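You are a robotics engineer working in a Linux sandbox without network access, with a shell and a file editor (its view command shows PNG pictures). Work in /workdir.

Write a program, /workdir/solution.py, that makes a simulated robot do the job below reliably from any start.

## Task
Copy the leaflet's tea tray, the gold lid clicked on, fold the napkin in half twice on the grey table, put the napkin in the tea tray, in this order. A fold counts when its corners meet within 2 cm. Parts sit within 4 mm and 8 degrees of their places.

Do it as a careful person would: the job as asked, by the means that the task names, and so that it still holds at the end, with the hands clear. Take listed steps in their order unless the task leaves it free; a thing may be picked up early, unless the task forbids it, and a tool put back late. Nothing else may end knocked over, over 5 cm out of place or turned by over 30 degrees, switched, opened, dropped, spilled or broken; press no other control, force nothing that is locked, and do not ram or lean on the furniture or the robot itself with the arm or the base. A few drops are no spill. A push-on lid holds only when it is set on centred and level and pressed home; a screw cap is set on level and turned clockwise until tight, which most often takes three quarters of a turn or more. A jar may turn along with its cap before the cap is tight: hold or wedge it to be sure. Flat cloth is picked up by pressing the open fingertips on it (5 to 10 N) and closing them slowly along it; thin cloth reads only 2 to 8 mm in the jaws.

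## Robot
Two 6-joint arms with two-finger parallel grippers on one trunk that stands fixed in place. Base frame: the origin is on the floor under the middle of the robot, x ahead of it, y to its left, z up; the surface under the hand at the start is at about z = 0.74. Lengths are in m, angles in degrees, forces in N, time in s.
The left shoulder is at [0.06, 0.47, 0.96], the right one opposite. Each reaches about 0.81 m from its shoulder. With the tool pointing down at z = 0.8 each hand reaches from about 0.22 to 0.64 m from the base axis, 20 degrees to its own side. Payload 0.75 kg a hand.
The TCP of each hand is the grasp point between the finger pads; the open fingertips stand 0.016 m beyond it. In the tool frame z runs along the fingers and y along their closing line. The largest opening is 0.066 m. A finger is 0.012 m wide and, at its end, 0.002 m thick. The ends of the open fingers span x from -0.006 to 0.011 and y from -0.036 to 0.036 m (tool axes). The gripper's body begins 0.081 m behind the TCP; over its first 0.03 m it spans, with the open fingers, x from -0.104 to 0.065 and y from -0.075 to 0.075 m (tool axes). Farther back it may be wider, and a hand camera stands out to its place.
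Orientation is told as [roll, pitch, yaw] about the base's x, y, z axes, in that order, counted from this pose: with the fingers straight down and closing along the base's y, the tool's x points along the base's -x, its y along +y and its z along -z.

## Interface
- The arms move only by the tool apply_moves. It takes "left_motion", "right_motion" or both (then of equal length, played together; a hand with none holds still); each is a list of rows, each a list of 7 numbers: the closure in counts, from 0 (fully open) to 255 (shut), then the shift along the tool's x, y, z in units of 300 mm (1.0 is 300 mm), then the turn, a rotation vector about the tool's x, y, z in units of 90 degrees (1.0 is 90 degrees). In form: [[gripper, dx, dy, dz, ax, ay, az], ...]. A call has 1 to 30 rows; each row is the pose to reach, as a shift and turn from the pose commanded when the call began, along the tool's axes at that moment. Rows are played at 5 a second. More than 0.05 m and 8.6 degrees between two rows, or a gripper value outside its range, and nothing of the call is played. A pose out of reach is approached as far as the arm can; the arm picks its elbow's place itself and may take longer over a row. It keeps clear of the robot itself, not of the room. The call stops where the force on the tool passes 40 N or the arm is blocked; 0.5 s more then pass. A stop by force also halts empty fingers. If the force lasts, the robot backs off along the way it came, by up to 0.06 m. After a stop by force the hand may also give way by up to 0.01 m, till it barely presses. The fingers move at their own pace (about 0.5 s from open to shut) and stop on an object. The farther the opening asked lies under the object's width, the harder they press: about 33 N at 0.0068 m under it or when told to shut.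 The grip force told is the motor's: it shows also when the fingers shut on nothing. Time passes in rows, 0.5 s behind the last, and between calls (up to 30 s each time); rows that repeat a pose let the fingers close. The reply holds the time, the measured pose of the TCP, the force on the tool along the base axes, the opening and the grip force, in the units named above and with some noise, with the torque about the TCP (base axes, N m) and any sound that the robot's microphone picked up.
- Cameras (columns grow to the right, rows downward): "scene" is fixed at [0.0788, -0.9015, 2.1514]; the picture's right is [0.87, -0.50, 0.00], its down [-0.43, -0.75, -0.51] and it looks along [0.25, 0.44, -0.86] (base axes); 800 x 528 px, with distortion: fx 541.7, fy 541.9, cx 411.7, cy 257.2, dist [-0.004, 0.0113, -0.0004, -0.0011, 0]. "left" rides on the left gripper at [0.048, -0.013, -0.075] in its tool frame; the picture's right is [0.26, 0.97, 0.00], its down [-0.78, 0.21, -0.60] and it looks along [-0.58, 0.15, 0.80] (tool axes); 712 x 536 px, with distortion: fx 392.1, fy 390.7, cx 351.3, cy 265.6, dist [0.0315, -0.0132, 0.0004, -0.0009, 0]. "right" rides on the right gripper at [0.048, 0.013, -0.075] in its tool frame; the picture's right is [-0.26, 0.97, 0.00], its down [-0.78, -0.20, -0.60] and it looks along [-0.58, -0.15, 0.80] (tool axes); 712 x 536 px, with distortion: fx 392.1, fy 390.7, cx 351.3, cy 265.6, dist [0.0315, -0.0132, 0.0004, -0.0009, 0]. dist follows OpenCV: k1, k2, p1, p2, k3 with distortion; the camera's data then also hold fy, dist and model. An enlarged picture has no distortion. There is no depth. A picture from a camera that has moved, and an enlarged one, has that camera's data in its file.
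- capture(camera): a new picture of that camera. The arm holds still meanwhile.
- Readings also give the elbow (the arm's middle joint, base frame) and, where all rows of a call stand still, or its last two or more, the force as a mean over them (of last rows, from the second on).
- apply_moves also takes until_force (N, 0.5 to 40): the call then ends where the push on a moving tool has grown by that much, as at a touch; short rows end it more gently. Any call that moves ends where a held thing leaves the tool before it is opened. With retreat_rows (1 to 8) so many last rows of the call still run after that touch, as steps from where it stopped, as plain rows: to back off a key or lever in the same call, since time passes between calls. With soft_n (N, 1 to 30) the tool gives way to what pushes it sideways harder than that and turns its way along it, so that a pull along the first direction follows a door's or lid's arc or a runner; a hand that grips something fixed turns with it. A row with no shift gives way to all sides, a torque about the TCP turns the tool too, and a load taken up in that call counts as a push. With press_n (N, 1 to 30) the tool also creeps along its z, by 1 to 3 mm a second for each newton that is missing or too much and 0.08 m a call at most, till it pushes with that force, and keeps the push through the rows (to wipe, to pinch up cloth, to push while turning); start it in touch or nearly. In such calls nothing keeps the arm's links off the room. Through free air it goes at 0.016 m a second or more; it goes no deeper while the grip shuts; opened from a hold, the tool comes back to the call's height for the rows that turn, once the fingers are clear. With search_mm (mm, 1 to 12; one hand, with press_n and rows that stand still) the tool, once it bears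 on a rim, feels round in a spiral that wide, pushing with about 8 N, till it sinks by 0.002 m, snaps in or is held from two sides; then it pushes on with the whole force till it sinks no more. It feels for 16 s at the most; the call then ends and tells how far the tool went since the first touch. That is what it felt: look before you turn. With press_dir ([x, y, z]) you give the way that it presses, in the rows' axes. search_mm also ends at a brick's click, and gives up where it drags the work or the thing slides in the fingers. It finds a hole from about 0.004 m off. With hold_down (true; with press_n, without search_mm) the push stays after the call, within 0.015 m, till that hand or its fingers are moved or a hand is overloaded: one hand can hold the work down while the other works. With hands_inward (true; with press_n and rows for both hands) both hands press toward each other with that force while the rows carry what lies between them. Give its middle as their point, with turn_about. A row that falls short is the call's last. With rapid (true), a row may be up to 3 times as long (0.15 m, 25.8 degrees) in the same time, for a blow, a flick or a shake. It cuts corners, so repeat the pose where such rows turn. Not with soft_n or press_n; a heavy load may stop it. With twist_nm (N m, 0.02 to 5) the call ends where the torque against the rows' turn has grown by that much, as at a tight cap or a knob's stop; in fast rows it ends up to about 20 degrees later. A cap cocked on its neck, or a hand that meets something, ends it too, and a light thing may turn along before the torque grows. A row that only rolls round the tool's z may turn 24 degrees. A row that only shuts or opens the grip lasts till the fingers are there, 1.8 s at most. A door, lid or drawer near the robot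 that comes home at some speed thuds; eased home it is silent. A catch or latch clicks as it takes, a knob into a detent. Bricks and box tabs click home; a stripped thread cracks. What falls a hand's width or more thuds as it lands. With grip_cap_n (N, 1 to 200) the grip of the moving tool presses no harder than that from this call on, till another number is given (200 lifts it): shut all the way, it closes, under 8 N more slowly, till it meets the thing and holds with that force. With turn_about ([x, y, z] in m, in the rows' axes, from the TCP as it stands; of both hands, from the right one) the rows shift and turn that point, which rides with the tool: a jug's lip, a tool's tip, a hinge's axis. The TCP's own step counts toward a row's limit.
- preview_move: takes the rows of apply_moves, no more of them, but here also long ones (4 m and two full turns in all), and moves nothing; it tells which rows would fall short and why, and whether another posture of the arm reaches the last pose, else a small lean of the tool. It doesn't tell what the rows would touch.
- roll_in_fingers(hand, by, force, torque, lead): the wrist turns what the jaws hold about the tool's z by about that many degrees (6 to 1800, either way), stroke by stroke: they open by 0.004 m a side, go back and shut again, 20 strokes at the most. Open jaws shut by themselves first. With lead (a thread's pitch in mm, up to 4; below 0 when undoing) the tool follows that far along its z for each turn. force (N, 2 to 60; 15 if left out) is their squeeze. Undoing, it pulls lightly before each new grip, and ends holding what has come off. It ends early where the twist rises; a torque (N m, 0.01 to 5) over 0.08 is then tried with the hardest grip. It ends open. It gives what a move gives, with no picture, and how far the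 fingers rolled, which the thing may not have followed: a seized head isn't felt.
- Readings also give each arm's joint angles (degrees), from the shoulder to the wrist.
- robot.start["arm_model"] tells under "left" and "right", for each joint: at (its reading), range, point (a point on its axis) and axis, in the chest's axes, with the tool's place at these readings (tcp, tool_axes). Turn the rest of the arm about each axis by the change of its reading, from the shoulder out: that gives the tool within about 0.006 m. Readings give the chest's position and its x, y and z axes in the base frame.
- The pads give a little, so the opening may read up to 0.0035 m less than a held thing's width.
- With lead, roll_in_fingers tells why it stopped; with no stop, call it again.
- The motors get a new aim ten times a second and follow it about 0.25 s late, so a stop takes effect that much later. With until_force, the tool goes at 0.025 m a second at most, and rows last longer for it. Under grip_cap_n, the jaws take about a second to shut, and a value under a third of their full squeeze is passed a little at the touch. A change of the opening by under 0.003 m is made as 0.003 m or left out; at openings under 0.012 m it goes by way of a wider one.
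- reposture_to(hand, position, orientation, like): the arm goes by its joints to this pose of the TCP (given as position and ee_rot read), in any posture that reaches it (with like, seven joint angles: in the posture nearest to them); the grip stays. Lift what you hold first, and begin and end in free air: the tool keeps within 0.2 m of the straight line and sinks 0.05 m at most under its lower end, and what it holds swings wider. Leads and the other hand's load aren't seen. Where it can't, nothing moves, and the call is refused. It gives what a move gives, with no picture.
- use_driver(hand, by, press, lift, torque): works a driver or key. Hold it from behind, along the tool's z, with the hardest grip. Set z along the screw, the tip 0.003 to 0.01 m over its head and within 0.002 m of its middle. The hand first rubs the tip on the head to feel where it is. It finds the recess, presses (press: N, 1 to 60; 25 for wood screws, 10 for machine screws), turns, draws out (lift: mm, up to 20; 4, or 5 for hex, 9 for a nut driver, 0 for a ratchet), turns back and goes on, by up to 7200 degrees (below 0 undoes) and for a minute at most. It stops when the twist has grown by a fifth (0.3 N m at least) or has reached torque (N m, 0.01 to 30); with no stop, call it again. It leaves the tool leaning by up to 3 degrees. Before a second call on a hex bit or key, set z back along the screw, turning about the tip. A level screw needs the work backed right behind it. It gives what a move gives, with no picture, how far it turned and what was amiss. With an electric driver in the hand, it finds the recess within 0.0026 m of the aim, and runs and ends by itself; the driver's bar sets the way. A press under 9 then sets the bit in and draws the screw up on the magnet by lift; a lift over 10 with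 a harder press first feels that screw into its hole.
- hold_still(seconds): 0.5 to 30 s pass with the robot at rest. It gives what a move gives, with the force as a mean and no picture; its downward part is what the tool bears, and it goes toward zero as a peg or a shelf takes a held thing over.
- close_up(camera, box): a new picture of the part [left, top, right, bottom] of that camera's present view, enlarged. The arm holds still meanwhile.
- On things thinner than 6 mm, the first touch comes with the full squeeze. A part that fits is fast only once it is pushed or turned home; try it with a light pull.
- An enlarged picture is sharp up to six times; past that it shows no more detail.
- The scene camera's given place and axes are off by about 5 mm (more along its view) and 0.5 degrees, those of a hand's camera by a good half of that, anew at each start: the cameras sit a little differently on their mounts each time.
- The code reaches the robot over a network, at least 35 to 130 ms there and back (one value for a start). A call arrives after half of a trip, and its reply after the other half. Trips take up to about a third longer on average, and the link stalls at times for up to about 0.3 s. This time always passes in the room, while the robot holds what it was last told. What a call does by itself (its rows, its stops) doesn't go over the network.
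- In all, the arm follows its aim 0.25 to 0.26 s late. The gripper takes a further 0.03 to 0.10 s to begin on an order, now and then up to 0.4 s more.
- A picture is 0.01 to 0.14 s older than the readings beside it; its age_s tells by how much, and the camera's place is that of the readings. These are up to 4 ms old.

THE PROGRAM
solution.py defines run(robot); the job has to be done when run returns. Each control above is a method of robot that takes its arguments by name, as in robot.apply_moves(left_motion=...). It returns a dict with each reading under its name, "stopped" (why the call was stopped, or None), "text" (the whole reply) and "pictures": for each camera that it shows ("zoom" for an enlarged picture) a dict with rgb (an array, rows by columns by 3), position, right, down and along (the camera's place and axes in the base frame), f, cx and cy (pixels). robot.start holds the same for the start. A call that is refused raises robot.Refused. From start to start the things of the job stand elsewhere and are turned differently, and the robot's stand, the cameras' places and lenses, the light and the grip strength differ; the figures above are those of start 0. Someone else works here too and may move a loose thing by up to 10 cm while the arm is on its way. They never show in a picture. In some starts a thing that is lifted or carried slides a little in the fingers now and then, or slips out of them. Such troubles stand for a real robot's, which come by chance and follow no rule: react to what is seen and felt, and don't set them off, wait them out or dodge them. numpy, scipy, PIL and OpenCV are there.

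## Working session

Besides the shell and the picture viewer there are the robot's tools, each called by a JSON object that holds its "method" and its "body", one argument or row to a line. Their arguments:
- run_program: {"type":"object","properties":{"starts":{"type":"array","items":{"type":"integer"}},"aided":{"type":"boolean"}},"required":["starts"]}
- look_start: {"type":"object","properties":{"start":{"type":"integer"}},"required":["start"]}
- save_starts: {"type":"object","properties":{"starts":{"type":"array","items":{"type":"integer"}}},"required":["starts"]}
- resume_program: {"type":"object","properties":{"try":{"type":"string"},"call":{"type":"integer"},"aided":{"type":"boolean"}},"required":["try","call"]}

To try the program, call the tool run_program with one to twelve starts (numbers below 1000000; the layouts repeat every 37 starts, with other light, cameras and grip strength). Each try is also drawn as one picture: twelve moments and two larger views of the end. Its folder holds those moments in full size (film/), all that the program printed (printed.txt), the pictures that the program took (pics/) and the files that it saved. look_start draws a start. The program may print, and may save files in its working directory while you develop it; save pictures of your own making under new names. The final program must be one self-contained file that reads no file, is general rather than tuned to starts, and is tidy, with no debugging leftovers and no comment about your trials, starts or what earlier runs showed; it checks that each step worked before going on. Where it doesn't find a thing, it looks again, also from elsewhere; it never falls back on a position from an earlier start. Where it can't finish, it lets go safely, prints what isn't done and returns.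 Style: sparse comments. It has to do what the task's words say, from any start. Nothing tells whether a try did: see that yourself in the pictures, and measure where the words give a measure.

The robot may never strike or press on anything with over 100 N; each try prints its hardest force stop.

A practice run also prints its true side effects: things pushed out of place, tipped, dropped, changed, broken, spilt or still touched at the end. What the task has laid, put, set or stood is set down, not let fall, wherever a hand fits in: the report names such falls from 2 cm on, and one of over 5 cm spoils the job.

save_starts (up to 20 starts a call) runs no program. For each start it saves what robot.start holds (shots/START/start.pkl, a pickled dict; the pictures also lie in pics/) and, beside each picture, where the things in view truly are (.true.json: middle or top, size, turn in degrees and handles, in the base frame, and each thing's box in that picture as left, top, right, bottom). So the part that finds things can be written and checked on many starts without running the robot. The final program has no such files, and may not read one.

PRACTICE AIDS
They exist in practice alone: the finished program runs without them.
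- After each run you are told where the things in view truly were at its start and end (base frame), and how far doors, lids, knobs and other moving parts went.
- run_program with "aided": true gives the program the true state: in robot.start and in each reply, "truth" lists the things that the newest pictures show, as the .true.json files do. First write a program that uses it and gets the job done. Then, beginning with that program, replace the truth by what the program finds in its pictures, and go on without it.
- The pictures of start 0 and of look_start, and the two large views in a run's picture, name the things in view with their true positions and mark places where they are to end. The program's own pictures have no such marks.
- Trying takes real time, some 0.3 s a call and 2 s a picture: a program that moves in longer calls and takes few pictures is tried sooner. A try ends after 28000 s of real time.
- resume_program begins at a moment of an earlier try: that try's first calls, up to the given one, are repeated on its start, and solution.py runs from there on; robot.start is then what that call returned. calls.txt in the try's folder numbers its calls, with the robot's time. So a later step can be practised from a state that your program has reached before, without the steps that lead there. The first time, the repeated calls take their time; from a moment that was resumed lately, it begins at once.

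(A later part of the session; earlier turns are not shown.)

View /workdir/dev/n127.jpg

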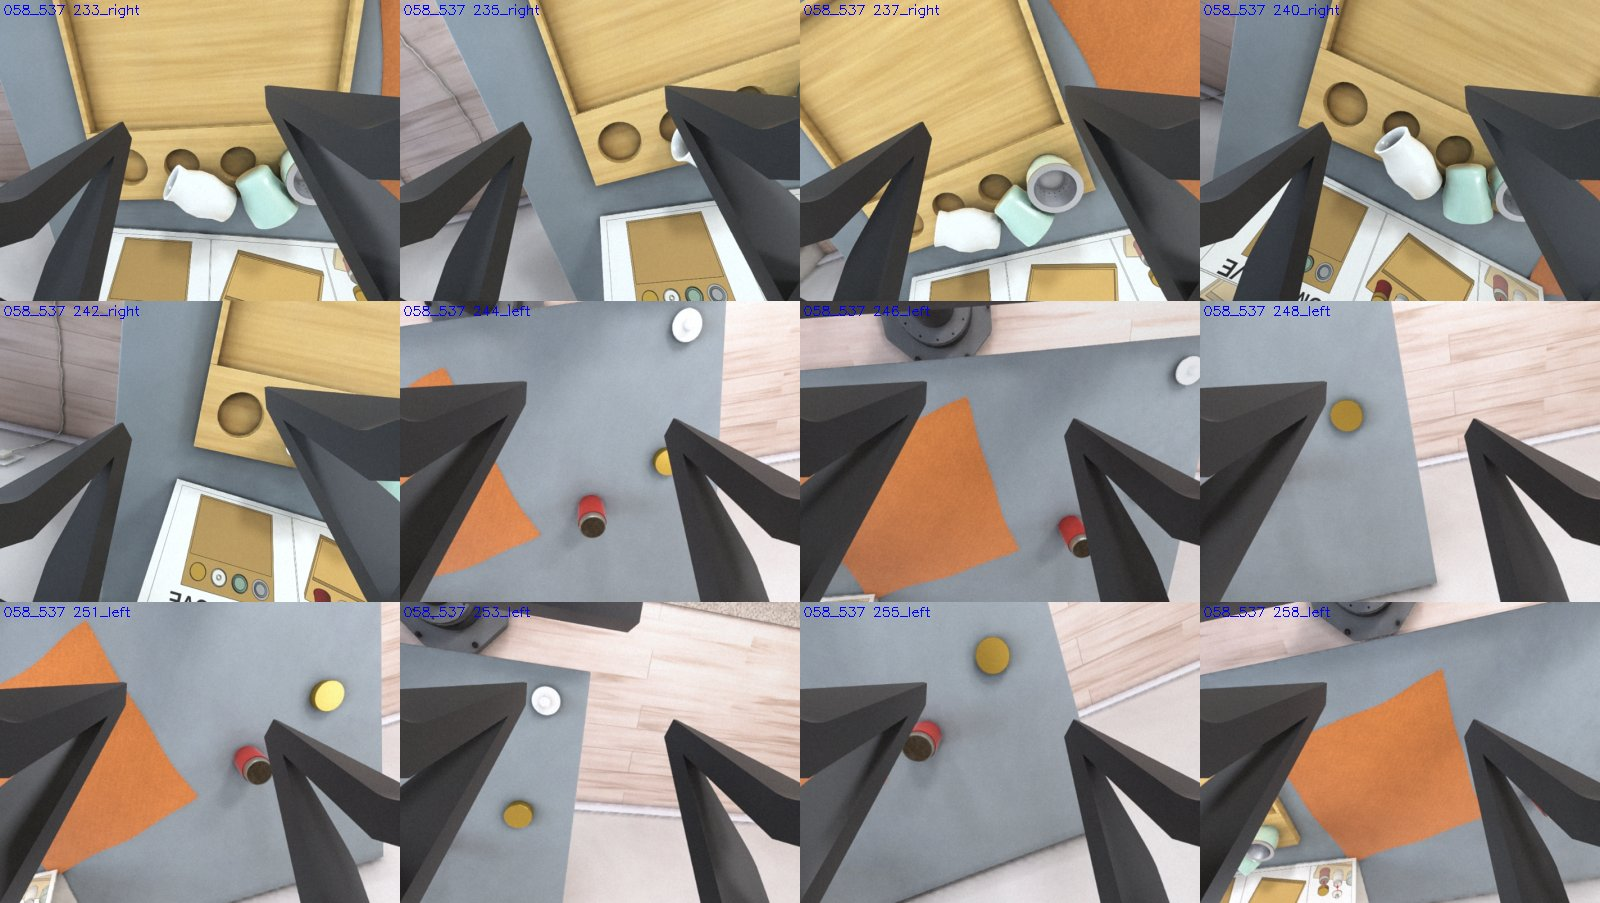

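View /workdir/dev/n128.jpg

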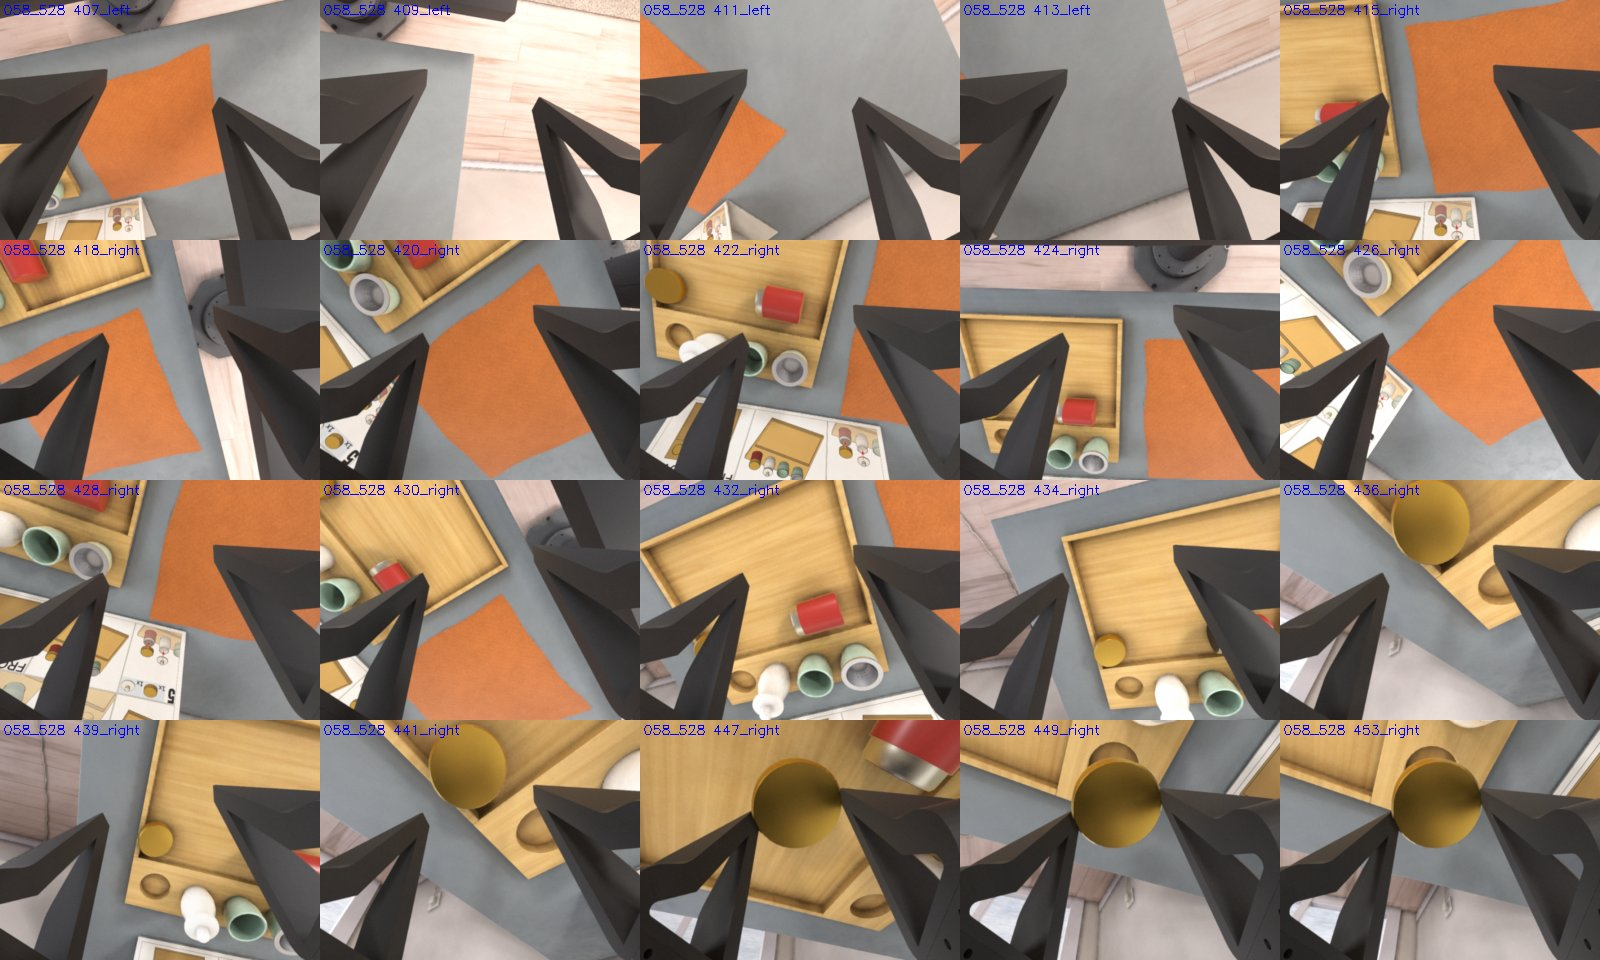

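```bash
cd /workdir && cat dev/fin.py && cat src/e_cloth.py
```

```text
import re,ast,sys
V=dict(dl=0.0085)
src=''.join(open('/workdir/src/'+f).read() for f in('a_kin.py','b_see.py','c_arm.py','d_job.py','e_cloth.py','f_run.py'))
out=[]
for l in src.split('\n'):
    if l.rstrip().endswith('#D') or re.match(r'\s*(LOG|GAPS)\(',l): continue
    assert 'LOG(' not in l and 'GAPS(' not in l,l
    out.append(re.sub(r"V\['(\w+)'\]",lambda m:repr(V[m.group(1)]),l))
s='"""Lays the tea tray, folds the napkin twice and puts it in the tray."""\n'+'\n'.join(out)
s=re.sub(r'\n{4,}','\n\n\n',s)
t=ast.parse(s)
names=[n.id for n in ast.walk(t) if isinstance(n,ast.Name)]+[n.attr for n in ast.walk(t) if isinstance(n,ast.Attribute)]
for n in ast.walk(t):
    if isinstance(n,(ast.FunctionDef,ast.ClassDef)) and n.name not in names and n.name not in('run','__init__'): print('UNUSED',n.name)
for n in t.body:
    if isinstance(n,ast.Assign):
        for x in ast.walk(n.targets[0]):
            if isinstance(x,ast.Name) and names.count(x.id)<2: print('UNUSED',x.id)
for f in ast.walk(t):
    if isinstance(f,ast.FunctionDef):
        st={x.id for x in ast.walk(f) if isinstance(x,ast.Name) and isinstance(x.ctx,ast.Store)}|{a.arg for a in f.args.args}
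        ld={x.id for x in ast.walk(f) if isinstance(x,ast.Name) and isinstance(x.ctx,ast.Load)}
        if st-ld-{'_','self'}: print('UNUSED in',f.name,st-ld-{'_','self'})
open(sys.argv[1],'w').write(s); print(len(s.split('\n')),'lines, longest',max(map(len,s.split('\n'))))


CLOTH_Z, CELL, SIDE = TABLE_Z + 0.002, 0.002, 0.343
CLOTH_AREA = (0.12, -0.72), (0.82, 0.42)
RIDGE_OPENING = 0.053
X, Y = np.eye(2)


def turned(vector, degrees):
    return about_z(np.radians(degrees))[:2, :2] @ vector


def heading_of(vector):
    return np.degrees(np.arctan2(vector[1], vector[0]))


def rolled(axes, degrees):
    return turn(np.radians([degrees, 0, 0])) @ axes


def orange(view, colours, redder=0.1):
    tones = np.log((colours + 5) / (view.arm.grey + 5))
    return (tones[..., 0] - tones[..., 2] > 0.5) & (tones[..., 0] - tones[..., 1] > redder) & (colours[..., 0] > 30)


def edge_beyond(view, point, out, z, within):
    """How far beyond the point the cloth ends, or None if that does not show."""
    steps = np.arange(-within, within, 0.0004)
    points = point + np.linspace(-0.016, 0.016, 9)[:, None, None] * turned(out, 90) + steps[:, None] * out
    pixels = view.project(np.dstack([points, np.full(points.shape[:2], z)]))
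    cloth, shown = orange(view, view.sample(pixels)), view.shows(pixels)
    ends = cloth[:, :-1] & ~cloth[:, 1:] & shown[:, :-1] & shown[:, 1:]
    found = [steps[np.flatnonzero(line)[-1]] + 0.0002 for line in ends if line.any()]
    return np.median(found) if len(found) > 2 else None


def cloth_before_fingers(view, offsets):
    """How far the cloth reaches out from the fingertips toward the camera, at offsets along their closing line."""
    place, axes = view.tool
    steps, tip = np.arange(-0.006, 0.025, 0.0004), place + axes @ [0.0086, 0, 0.015]
    points = tip + np.multiply.outer(offsets, at(unit(axes[:2, 1]), 0))[:, None] + steps[:, None] * at(unit(axes[:2, 0]), 0)
    colours = view.sample(view.project(points))
    return np.where(orange(view, colours) & (colours[..., 0] > 45), steps, steps[0]).max(1)


def attempt(step, tries=4):
    for _ in range(tries - 1):
        try:
            return step()
        except Trouble as trouble:
            print(trouble)
    return step()


class Outline:
    """The napkin's outline on the table or in the tray, gathered from pictures."""

    def __init__(self, bench, in_tray=False):
        self.bench, self.in_tray, self.votes = bench, in_tray, 0
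        self.rim, self.unseen = np.zeros((0, 2)), np.zeros((0, 2))

    def add(self, view):
        z = CLOTH_Z + 0.008 * self.in_tray
        points, colours, shown = view.from_above(z, *CLOTH_AREA, CELL)
        rays = unit(view.eye - points)
        slopes = rays / rays[..., 2:]
        wood = self.bench.over_tray(points, 0.008) | self.bench.over_tray(points + TRAY_HEIGHT * slopes, 0.004)
        cloth = np.where(wood, orange(view, colours, 0.33) & self.in_tray, orange(view, colours))
        for thing in self.bench.obstacles():
            offsets, flat = (thing.place - points)[..., :2], slopes[..., :2]
            heights = np.clip((offsets * flat).sum(2) / (norm(flat) ** 2 + 1e-9), 0, thing.place[2] + thing.kind.height - z)
            shown &= norm(offsets - flat * heights[..., None]) > thing.kind.radius + 0.004
        shown &= rays[..., 2] > 0.5
        self.votes = self.votes + np.where(cloth, 1, -1) * shown * (rays[..., 2] / norm(view.eye - points)) ** 3
        blobs = cv2.morphologyEx((self.votes > 0).astype(np.uint8), cv2.MORPH_OPEN, np.ones((3, 3)))
        contours = cv2.findContours(blobs, cv2.RETR_EXTERNAL, cv2.CHAIN_APPROX_NONE)[0]
        contours = [c for c in contours if points[c[:, 0, 1], c[:, 0, 0], 0].min() < 0.62 and len(c) > 30]
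        if contours:
            columns, rows = max(contours, key=cv2.contourArea)[:, 0].T
            self.rim = points[rows, columns, :2]
            self.unseen = self.rim[cv2.dilate((self.votes == 0).astype(np.uint8), np.ones((5, 5)))[rows, columns] > 0]

    def box(self):
        """The axes of the smallest rectangle around it, the first one roughly ahead, and its size along them."""
        axes = about_z(np.radians((cv2.minAreaRect(self.rim.astype(np.float32))[2] + 45) % 90 - 45))[:2, :2]
        return axes, np.ptp(self.rim @ axes, axis=0)

    def corners(self):
        """Near right, far right, far left and near left."""
        return self.rim[np.argmax(self.rim @ self.box()[0] @ box_corners((-1, -1), (1, 1)).T, 0)]

    def corner_near(self, corner, middle):
        near = self.rim[norm(self.rim - corner) < 0.04]
        found = near[np.argmax(near @ (corner - middle))] if len(near) else None
        return None if found is None or np.any(norm(self.unseen - found) < 0.008) else found


class Napkin:
    """Folds the napkin and lays it in the tray. Each fold is made by lifting the cloth at its midline till both halves
    hang, and laying them down together."""

    def __init__(self, bench):
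        self.bench, self.arms, self.left, self.right = bench, bench.arms, bench.left, bench.right
        self.floor = {arm: CLOTH_Z for arm in self.arms}
        self.middle = self.outline = None

    def look_at(self, arm, points, heading, outline):
        """Adds a picture that shows the points, from as near and as steep as can be."""
        points, best = np.c_[points, [CLOTH_Z] * len(points)], None
        middle = points.mean(0)
        for distance in (0.16, 0.2, 0.25, 0.3, 0.36, 0.42):
            for swivel in range(-120, 121, 15):
                pose = self.bench.view_pose(arm, middle, distance, swivel)
                if pose and self.bench.free(pose):
                    rays = compose(pose, arm.camera)[0] - points
                    cost = 200 * max(0.025 - arm.margins(pose, points).min(), 0) + 5 * (norm(rays) ** 2 / rays[:, 2]).max()
                    cost += abs(arm.bearing(middle) + swivel - heading) / 150
                    if best is None or cost < best[0]:
                        best = cost, pose
        if best:
            arm.open_to(FULL_OPENING)
            self.bench.travel(arm, best[1])
            arm.resync()
            outline.add(arm.look())
        return outline

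    def complete(self, outline, looks=8):
        """Looks wherever the outline is still unseen."""
        guesses = [(0.4, 0.1), (0.4, -0.1), (0.55, 0.0), (0.3, 0.0), (0.45, 0.25), (0.5, -0.2), (0.3, 0.2), (0.6, 0.15)]
        for swivel, guess in zip([0, 0, 30, -30, 50, -50, 15, -15][:looks], guesses):
            if len(outline.rim) and len(outline.unseen) < 6:
                break
            near = (norm(outline.unseen[:, None] - outline.unseen) < 0.08).sum(1)
            point = at(outline.unseen[np.argmax(near)] if len(near) else guess, CLOTH_Z)
            arm = self.left if point[1] > 0.03 else self.right
            self.bench.park(self.bench.other(arm))
            arm.open_to(FULL_OPENING)
            poses = (self.bench.view_pose(arm, point, distance, angle) for distance in (0.36, 0.25) for angle in (swivel, 0))
            self.bench.travel(arm, next((pose for pose in poses if pose and self.bench.free(pose)), self.bench.rest_pose(arm)))
            outline.add(arm.look())
        if not len(outline.rim):
            raise GiveUp("the napkin was not found")
        return outline

    def find(self):
        self.bench.napkin = self.complete(Outline(self.bench), 5).corners()
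        self.middle = self.bench.napkin.mean(0)
        LOG('napkin', (self.bench.napkin * 1000).round().tolist())

    def above(self, poses, height):
        return {arm: (at(point, self.floor[arm] + height), axes) for arm, (point, axes) in poses.items()}

    def approach(self, poses, opening, height):
        for arm, (tips, axes) in self.above(poses, height).items():
            arm.open_to(opening)
            self.bench.travel(arm, (tips - axes @ PINCH, axes))
            arm.resync()

    def edge_shift(self, arm, point, out, within):
        """How far outward of the expected point the hovering hand sees the cloth's edge."""
        shift = edge_beyond(arm.look(), point, out, self.floor[arm], max(within, 0.02))
        LOG('  edge', arm.side, shift and round(shift * 1000, 1))
        if shift is None or abs(shift) > within:
            raise Trouble("the napkin is not where it was")
        return shift

    def touch_down(self, poses, forces):
        glide([self.above(poses, 0.009)], 0.01)
        for arm, (tips, axes) in self.above(poses, 0.006).items():
            arm.settle(tips - axes @ PINCH, axes, 0.001, 2)
        glide([self.above(poses, 0.001)], 0.003)
        press({arm: forces[arm] for arm in poses})

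    def lift(self, arms, height, shift=(0, 0)):
        glide([self.above({arm: (arm.tips()[:2] + shift, arm.pose()[1]) for arm in arms}, height)], 0.007)
        for arm in arms:
            arm.resync()

    def withdraw(self):
        for arm in self.arms:
            arm.open_to(FULL_OPENING)
            arm.resync()
        glide([{arm: (arm.tips() + [0.02, 0.05 * arm.outward, 0.05], arm.pose()[1]) for arm in self.arms}], 0.025)

    @staticmethod
    def work_jaws(forces, opening):
        """Slowly moves the pressed fingertips to an opening."""
        for _ in range(5):
            start, end = max(arm.read("opening") for arm in forces), max(opening, 0.014)
            widths = np.r_[np.linspace(start, end, 2 + int(abs(start - end) / 0.0052)) if abs(start - end) > 0.004 else [], opening]
            stopped = send({arm: [arm.aim] * len(widths) for arm in forces}, widths)["stopped"]
            if not stopped or "reach" in stopped:
                break
            for arm in forces:
                arm.open_to(min(other.read("opening") for other in forces))
            press(forces)
        for arm in forces:
            arm.open_to(opening)

    @staticmethod
    def slide(shifts, force):
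        """Presses the fingertips on the cloth and slides them along the table."""
        goals = {arm: arm.tips()[:2] + shift for arm, shift in shifts.items()}
        press(dict.fromkeys(goals, force))
        for _ in range(3):
            shifts = {arm: at(goal - arm.tips()[:2], 0) for arm, goal in goals.items()}
            LOG('  slide', [(shift[:2] * 1000).round(1).tolist() for shift in shifts.values()])
            longest, poses = max(map(norm, shifts.values())), {arm: forward(arm.side, arm.aim) for arm in goals}
            if longest < 0.0015:
                break
            shares = np.linspace(0, 1, 3 + int(longest / 0.008))[1:]
            play({arm: [inverse(arm.side, place + share * shifts[arm], axes) for share in shares] for arm, (place, axes) in poses.items()})

    def undo_pinch(self, forces, why):
        press(forces)
        self.work_jaws(forces, RIDGE_OPENING)
        self.lift(forces, 0.05)
        raise Trouble(why)

    @staticmethod
    def holds(arms):
        return min(arm.read("opening") for arm in arms) > 0.0006

    def pick_up(self, forces):
        """Lifts the pinched cloth a little, and lets it go again if a hand is empty."""
        if self.holds(forces):
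            self.lift(forces, 0.02)
            if self.holds(forces):
                return
            self.lift(forces, 0.001)
        self.undo_pinch(forces, "the napkin was not caught")

    def lay(self, pose, way, pace):
        """Runs the hands briskly along a way of (ahead, height), so that the hanging cloth trails out flat behind them."""
        for arm in self.arms:
            arm.resync()
        run = np.r_[0, np.cumsum(norm(np.diff(way, axis=0)))]
        marks = np.r_[np.linspace(0, run[-1] - 0.012, 1 + int(np.ceil((run[-1] - 0.012) / pace)))[1:], run[-1] - 0.003, run[-1]]
        stops = [pose(np.interp(mark, run, way[:, 0]), np.interp(mark, run, way[:, 1]), mark / run[-1]) for mark in marks]
        plans = {arm: arm.aims_for([arm.drawn_in(tips - axes @ PINCH, axes) for tips, axes in (stop[arm] for stop in stops)]) for arm in self.arms}
        if send(plans, rapid=True)["stopped"]:
            glide(stops[-1:], 0.02)

    def side_axes(self, arm, point, heading, lean):
        """Axes leaning toward a heading, by as much more as the reach needs."""
        for more in range(0, 26, 2):
            axes = hand_axes(heading, lean + more)
            if arm.reaches(at(point, CLOTH_Z) - axes @ PINCH, axes, 0.007):
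                break
        return axes

    def side_middle(self, arm, corners, heading):
        """The middle of the edge on the hand's side, as that hand sees it from close by."""
        expected = corners[2:] if arm is self.left else corners[:2]
        outline, found = self.look_at(arm, expected, heading, Outline(self.bench)), []
        for corner in expected:
            seen = outline.corner_near(corner, corners.mean(0))
            if seen is None:
                seen = self.look_at(arm, [corner], heading, Outline(self.bench)).corner_near(corner, corners.mean(0))
            if seen is None or norm(seen - corner) > 0.025:
                raise Trouble("the napkin is not where it was")
            found.append(seen)
        LOG('  corners', arm.side, ((found - expected) * 1000).round().tolist(), round(norm(found[0] - found[1]) * 1000))
        return np.mean(found, 0)

    def pinch_flat(self):
        """Pinches up the flat napkin's midline at its left and right edges."""
        corners = self.complete(Outline(self.bench)).corners()
        along, poses = unit(corners[1] + corners[2] - corners[0] - corners[3]), {}
        outs = {arm: arm.outward * turned(along, 90) for arm in self.arms}
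        for arm, out in outs.items():
            self.bench.park(self.bench.other(arm))
            point = self.side_middle(arm, corners, heading_of(-out)) - 0.015 * out
            poses[arm] = point, self.side_axes(arm, point, heading_of(-out), 14)
        self.approach(poses, RIDGE_OPENING, 0.03)
        for arm, out in outs.items():
            shift = self.edge_shift(arm, poses[arm][0] + 0.015 * out, out, 0.019)
            poses[arm] = poses[arm][0] + (shift - np.clip(shift, -0.004, 0.009)) * out, poses[arm][1]
        forces = dict.fromkeys(self.arms, 7)
        self.touch_down(poses, forces)
        self.work_jaws(forces, 0)
        LOG('PINCH 1', [arm.read('opening') for arm in self.arms], [np.round(arm.tips() * 1000).tolist() for arm in self.arms])
        for arm, (_, axes) in poses.items():
            self.floor[arm] = arm.tips()[2] - 0.001 - 0.005 * abs(axes[2, 0])
        span = norm(self.left.tips() - self.right.tips())
        self.pick_up(forces)
        return min(corners[:, 0].min(), self.bench.tray.place[0] - TRAY_HALF[0]), span

    def fold_once(self):
        near, span = attempt(self.pinch_flat)
        half, self.middle = span / 2 + 0.0015, np.array([max(0.275, near - 0.008) + SIDE / 4, 0.05])

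        def pose(ahead, height, share=0.0):
            tilt = about_y(np.radians(8 * max(2 * share - 1, 0)))
            return {arm: arm.tilted(at(self.middle + [ahead - 0.131, arm.outward * half], self.floor[arm] + height),
                                    tilt @ hand_axes(-90 * arm.outward, 14), -X) for arm in self.arms}

        glide([{arm: arm.tilted(at(arm.tips(), TABLE_Z + 0.187), arm.pose()[1], X) for arm in self.arms}], 0.012)
        glide([pose(0, 0.185), pose(0, 0.165)], 0.012)
        self.lay(pose, np.array([(0, 0.165), (0.085, 0.151), (0.125, 0.122), (0.17, 0.072), (0.215, 0.014)]), 0.04)
        glide([pose(0.227, 0.005)], 0.005)
        send({arm: [arm.aim] for arm in self.arms}, [0.018])
        glide([pose(0.251, 0.009, 1), pose(0.255, 0.04)], 0.008)
        self.withdraw()
        self.bench.park(self.left)

    def see_strip(self):
        """The middles of the once folded napkin's open edge and crease, and the direction of its length."""
        outline = Outline(self.bench)
        self.bench.park(self.left)
        self.look_at(self.right, self.middle + box_corners((-0.086, -0.172), (0.086, -0.02)), 30, outline)
        self.bench.park(self.right)
        self.look_at(self.left, self.middle + box_corners((-0.086, -0.02), (0.086, 0.172)), 0, outline)
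        corners = self.complete(outline).corners()
        self.middle, along = corners.mean(0), unit(corners[2] + corners[3] - corners[0] - corners[1])
        depths, lengths = (outline.rim - self.middle) @ turned(along, -90), (outline.rim - self.middle) @ along
        size = outline.box()[1]
        LOG('  strip', (size * 1000).round(), round(heading_of(along)), (self.middle * 1000).round()); GAPS('FOLD 1')
        if size[0] > SIDE / 2 + 0.06 or abs(size[1] - SIDE) > 0.06:
            raise GiveUp("the first fold went wrong")
        middles = []
        for side in (-1, 1):
            edge = np.median(depths[(abs(lengths) < 0.03) & (depths * side > 0)])
            ends = lengths[abs(depths - edge + side * 0.028) < 0.008]
            middles.append(self.middle + edge * turned(along, -90) + (ends.max() + ends.min()) / 2 * along)
        LOG('  skew', round((middles[1] - middles[0]) @ along * 1000, 1))
        return *middles, along

    def pinch_strip(self):
        """Pinches up the strip's midline at the crease, and so near the open edge that the fingers drag both layers."""
        left, right = self.arms
        near, far, along = self.see_strip()
        across, forces = turned(along, -90), {left: 9, right: 7}
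        poses = {left: (far - 0.016 * across + V['dl'] * along, hand_axes(heading_of(across), 6)),
                 right: (near + 0.0102 * across + 0.001 * along, hand_axes(heading_of(across) + 2, 40))}
        self.approach(poses, RIDGE_OPENING, 0.025)
        shift, touching = self.edge_shift(right, near, -across, 0.012), self.arms
        for again in (True, True, False):
            poses[right] = poses[right][0] - shift * across, poses[right][1]
            self.touch_down({arm: poses[arm] for arm in touching}, forces)
            insets = cloth_before_fingers(right.look(), np.array([-1, 1]) * (right.read("opening") / 2 - 0.003))
            LOG('  inset', (insets * 1000).round(1))
            shift, touching = np.clip(insets.mean() - 0.0085, -0.004, 0.004), [right]
            if not again or abs(shift) < 0.0016:
                break
            self.lift(touching, 0.012)
        LOG('  pressed', [((a.tips()[:2] - poses[a][0]) * 1000).round(1).tolist() for a in self.arms])
        self.work_jaws(forces, 0)
        reaches = cloth_before_fingers(right.look(), np.array([-12, 12, -3, -1.5, 0, 1.5, 3]) / 1000)
        GAPS('2 pinched'); LOG('  notch', (reaches * 1000).round(), [arm.read('opening') for arm in self.arms], [((a.tips()[:2] - poses[a][0]) * 1000).round(1).tolist() for a in self.arms])
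        if reaches[:2].min() - reaches[2:].min() < 0.004:
            self.undo_pinch(forces, "the fingers did not catch both layers")
        tips = left.tips(), right.tips()
        self.pick_up(forces)
        return tips

    def fold_again(self):
        (left, right), (far, near) = self.arms, attempt(self.pinch_strip, 5)
        half = norm(far - near) / 2 - 0.001
        x, start, end = near[0] + half, (far + near)[1] / 2, 0.02

        def pose(ahead, height, share=0.0):
            y = end + 0.215 - ahead
            leans = {left: np.interp(y, (0.02, 0.12), (16, 6)), right: 40}
            return {arm: arm.tilted(np.array([x + arm.outward * half, y, self.floor[arm] + height]), rolled(hand_axes(0, lean), 10 * share), Y)
                    for arm, lean in leans.items()}

        ahead = end + 0.215 - start
        glide([pose(ahead, 0.05), pose(ahead - 0.01, 0.12), pose(ahead - 0.02, 0.19)], 0.012)
        right.look(); GAPS('2 hang0')  #D
        glide([pose(0, 0.186), pose(0, 0.168)], 0.012)
        self.lay(pose, np.array([(0, 0.168), (0.095, 0.144), (0.132, 0.119), (0.17, 0.072), (0.215, 0.028)]), 0.045)
        right.look(); GAPS('2 laid')  #D
        glide([pose(0.236, 0.011, 1), pose(0.251, 0.009, 1)], 0.008)
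        right.look(); GAPS('2 down')  #D
        self.middle = np.array([x, end + 0.03])
        self.crease = (left.tips() + right.tips())[1] / 2  #D
        send({arm: [arm.aim] for arm in self.arms}, [0.024])
        glide([pose(0.251, 0.05)], 0.008)
        self.withdraw()
        self.see_square()

    def see_square(self):
        self.bench.park(self.right)
        self.outline = self.complete(self.look_at(self.left, self.middle + box_corners((-0.1, -0.1), (0.1, 0.1)), -50, Outline(self.bench)))
        self.middle = self.outline.corners().mean(0)
        self.bench.park(self.left)
        LOG('  square', (self.outline.box()[1] * 1000).round(), ((self.outline.corners() - [0, self.crease]) * 1000).round().tolist()); GAPS('FOLD 2')
        if self.outline.box()[1].max() > SIDE / 2 + 0.045:
            raise GiveUp("the second fold went wrong")

    def scoop(self):
        """Takes the last crease from the side, with one finger under it, so that all layers are gripped alike."""
        arm, rim, opening = self.right, self.outline.rim, 0.05
        x = self.outline.corners()[:2, 0].mean()
        edge = np.array([x, rim[abs(rim[:, 0] - x) < 0.02, 1].min() + 0.008])
        axes, floor = rolled(hand_axes(0, 4), 40), self.floor[arm]

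        def pose(ahead, height, width=opening):
            return at(edge + ahead * Y, floor + height) + width / 2 * axes[:, 1] - axes @ PINCH, axes

        arm.open_to(opening)
        self.bench.travel(arm, pose(-0.028, 0.026))
        arm.resync()
        edge = edge - self.edge_shift(arm, edge, -Y, 0.028) * Y
        arm.move(pose(-0.016, 0.008), step=0.01)
        arm.settle(*pose(-0.015, 0.006), 0.001, 2)
        arm.move(pose(-0.014, -0.001), step=0.003)
        press({arm: 3})
        floor += (arm.pose()[0] - pose(0, 0)[0])[2]
        arm.move(pose(-0.012, 0.002), pose(0.008, 0.001), step=0.005)
        LOG('  under', round((floor - self.floor[arm]) * 1000, 1), np.round((arm.pose()[0] - pose(0.008, 0)[0]) * 1000, 1), arm.read('wrist_force'))
        widths = np.r_[np.linspace(opening, 0.014, 8), 0]
        send({arm: arm.aims_for([pose(0.008, -0.002, width) for width in np.r_[widths[1:-1], 0.005, 0.004]])}, widths)
        arm.open_to(0)
        LOG('PINCH 3', arm.read('opening'), np.round((arm.tips() - at(edge, self.floor[arm])) * 1000, 1), arm.read('wrist_force'))
        self.lift([arm], 0.02)

    def let_crease_go(self):
        arm = self.right
        arm.set_opening(0.028)
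        arm.resync()
        glide([{arm: (arm.tips() + [0, -0.015, 0.03], arm.pose()[1])}, {arm: (arm.tips() + [0, -0.03, 0.06], arm.pose()[1])}], 0.008)

    def carry_over(self):
        """Draws the folded napkin by its last crease over the rim into the basin."""
        self.scoop()
        arm, tray, xs = self.right, self.bench.tray, self.outline.rim[:, 0]
        x = BASIN[:, 0].mean() + 0.004 + np.clip(arm.tips()[0] - (xs.min() + xs.max()) / 2, -0.005, 0.015)

        def pose(y, height):
            return {arm: arm.tilted(self.bench.on_tray([x, y, height]), tray.axes @ rolled(hand_axes(0, 8), 30), Y)}

        self.lift([arm], 0.035, -0.01 * Y)
        glide([pose(min(TRAY_HALF[1] + 0.03, arm.tips()[1] - tray.place[1] - 0.05), 0.04)], 0.01)
        arm.look(); LOG('HELD', arm.read('opening')); GAPS('3 before')  #D
        if self.holds([arm]):
            glide([pose(0.09, 0.042), pose(-0.03, 0.037), pose(-0.075, 0.025)], 0.01)
            arm.look(); GAPS('3 laid')  #D
        self.let_crease_go()

    def see_in_tray(self):
        tray, outline = self.bench.tray, Outline(self.bench, True)
        points = tray.place[:2] + box_corners(BASIN[0], BASIN[1] - [0, 0.03]) @ tray.axes[:2, :2].T
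        for heading in (20, 70, -30):
            self.look_at(self.right, points, heading, outline)
            if len(outline.rim) and len(outline.unseen) < 6:
                break
            points = outline.unseen[::5] if len(outline.unseen) else points
        if not len(outline.rim) or outline.box()[1].min() < SIDE / 4:
            self.complete(self.look_at(self.right, self.middle + box_corners((-0.1, -0.1), (0.1, 0.1)), 20, outline))
        self.outline, self.middle = outline, outline.rim.mean(0)
        LOG('  in tray', ((self.extent() - BASIN) * 1000).round().tolist(), (outline.box()[1] * 1000).round(), len(outline.unseen)); GAPS('IN TRAY')

    def extent(self):
        """The napkin's least and greatest x and y in the tray's frame."""
        rim = (self.outline.rim - self.bench.tray.place[:2]) @ self.bench.tray.axes[:2, :2]
        return np.array([rim.min(0), rim.max(0)])

    def shove(self, spot, shift):
        """Slides the napkin by a spot that lies in the basin; both are given in the tray's frame."""
        arm = self.right
        self.floor[arm], floor = self.floor[arm] + TRAY_HEIGHT - SOCKET_DEPTH, self.floor[arm]
        poses = {arm: (self.bench.on_tray(at(spot, 0))[:2], hand_axes(20, 6))}
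        self.approach(poses, 0.012, 0.04)
        glide([self.above(poses, 0.012), self.above(poses, 0.003)], 0.008)
        goal = np.clip(spot + shift, BASIN[0] + 0.025, BASIN[1] - 0.025)
        self.slide({arm: (self.bench.on_tray(at(goal, 0)) - arm.tips())[:2]}, 4)
        self.lift([arm], 0.06)
        self.floor[arm] = floor

    def put_in_tray(self):
        for _ in range(6):
            self.bench.look_for_tray()
            try:
                self.carry_over()
            except Trouble as trouble:
                print(trouble)
            else:
                if self.settle_in_basin():
                    return
                print("the napkin slipped out")
            self.see_square()
        raise GiveUp("the folded napkin could not be picked up")

    def settle_in_basin(self):
        """Slides the napkin off the rim if need be. False if it has not got into the tray."""
        for _ in range(4):
            self.see_in_tray()
            self.bench.look_for_tray()
            low, high = self.extent()
            if low[1] > BASIN[1, 1] - 0.04:
                return False
            if np.all(low > BASIN[0] - 0.012) and np.all(high < BASIN[1] + 0.012):
                return True
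            self.shove(np.array([low[0] + SIDE / 4, low[1] + 0.03]), BASIN.mean(0) - (low + high) / 2)
        raise GiveUp("the napkin does not lie within the basin")
```

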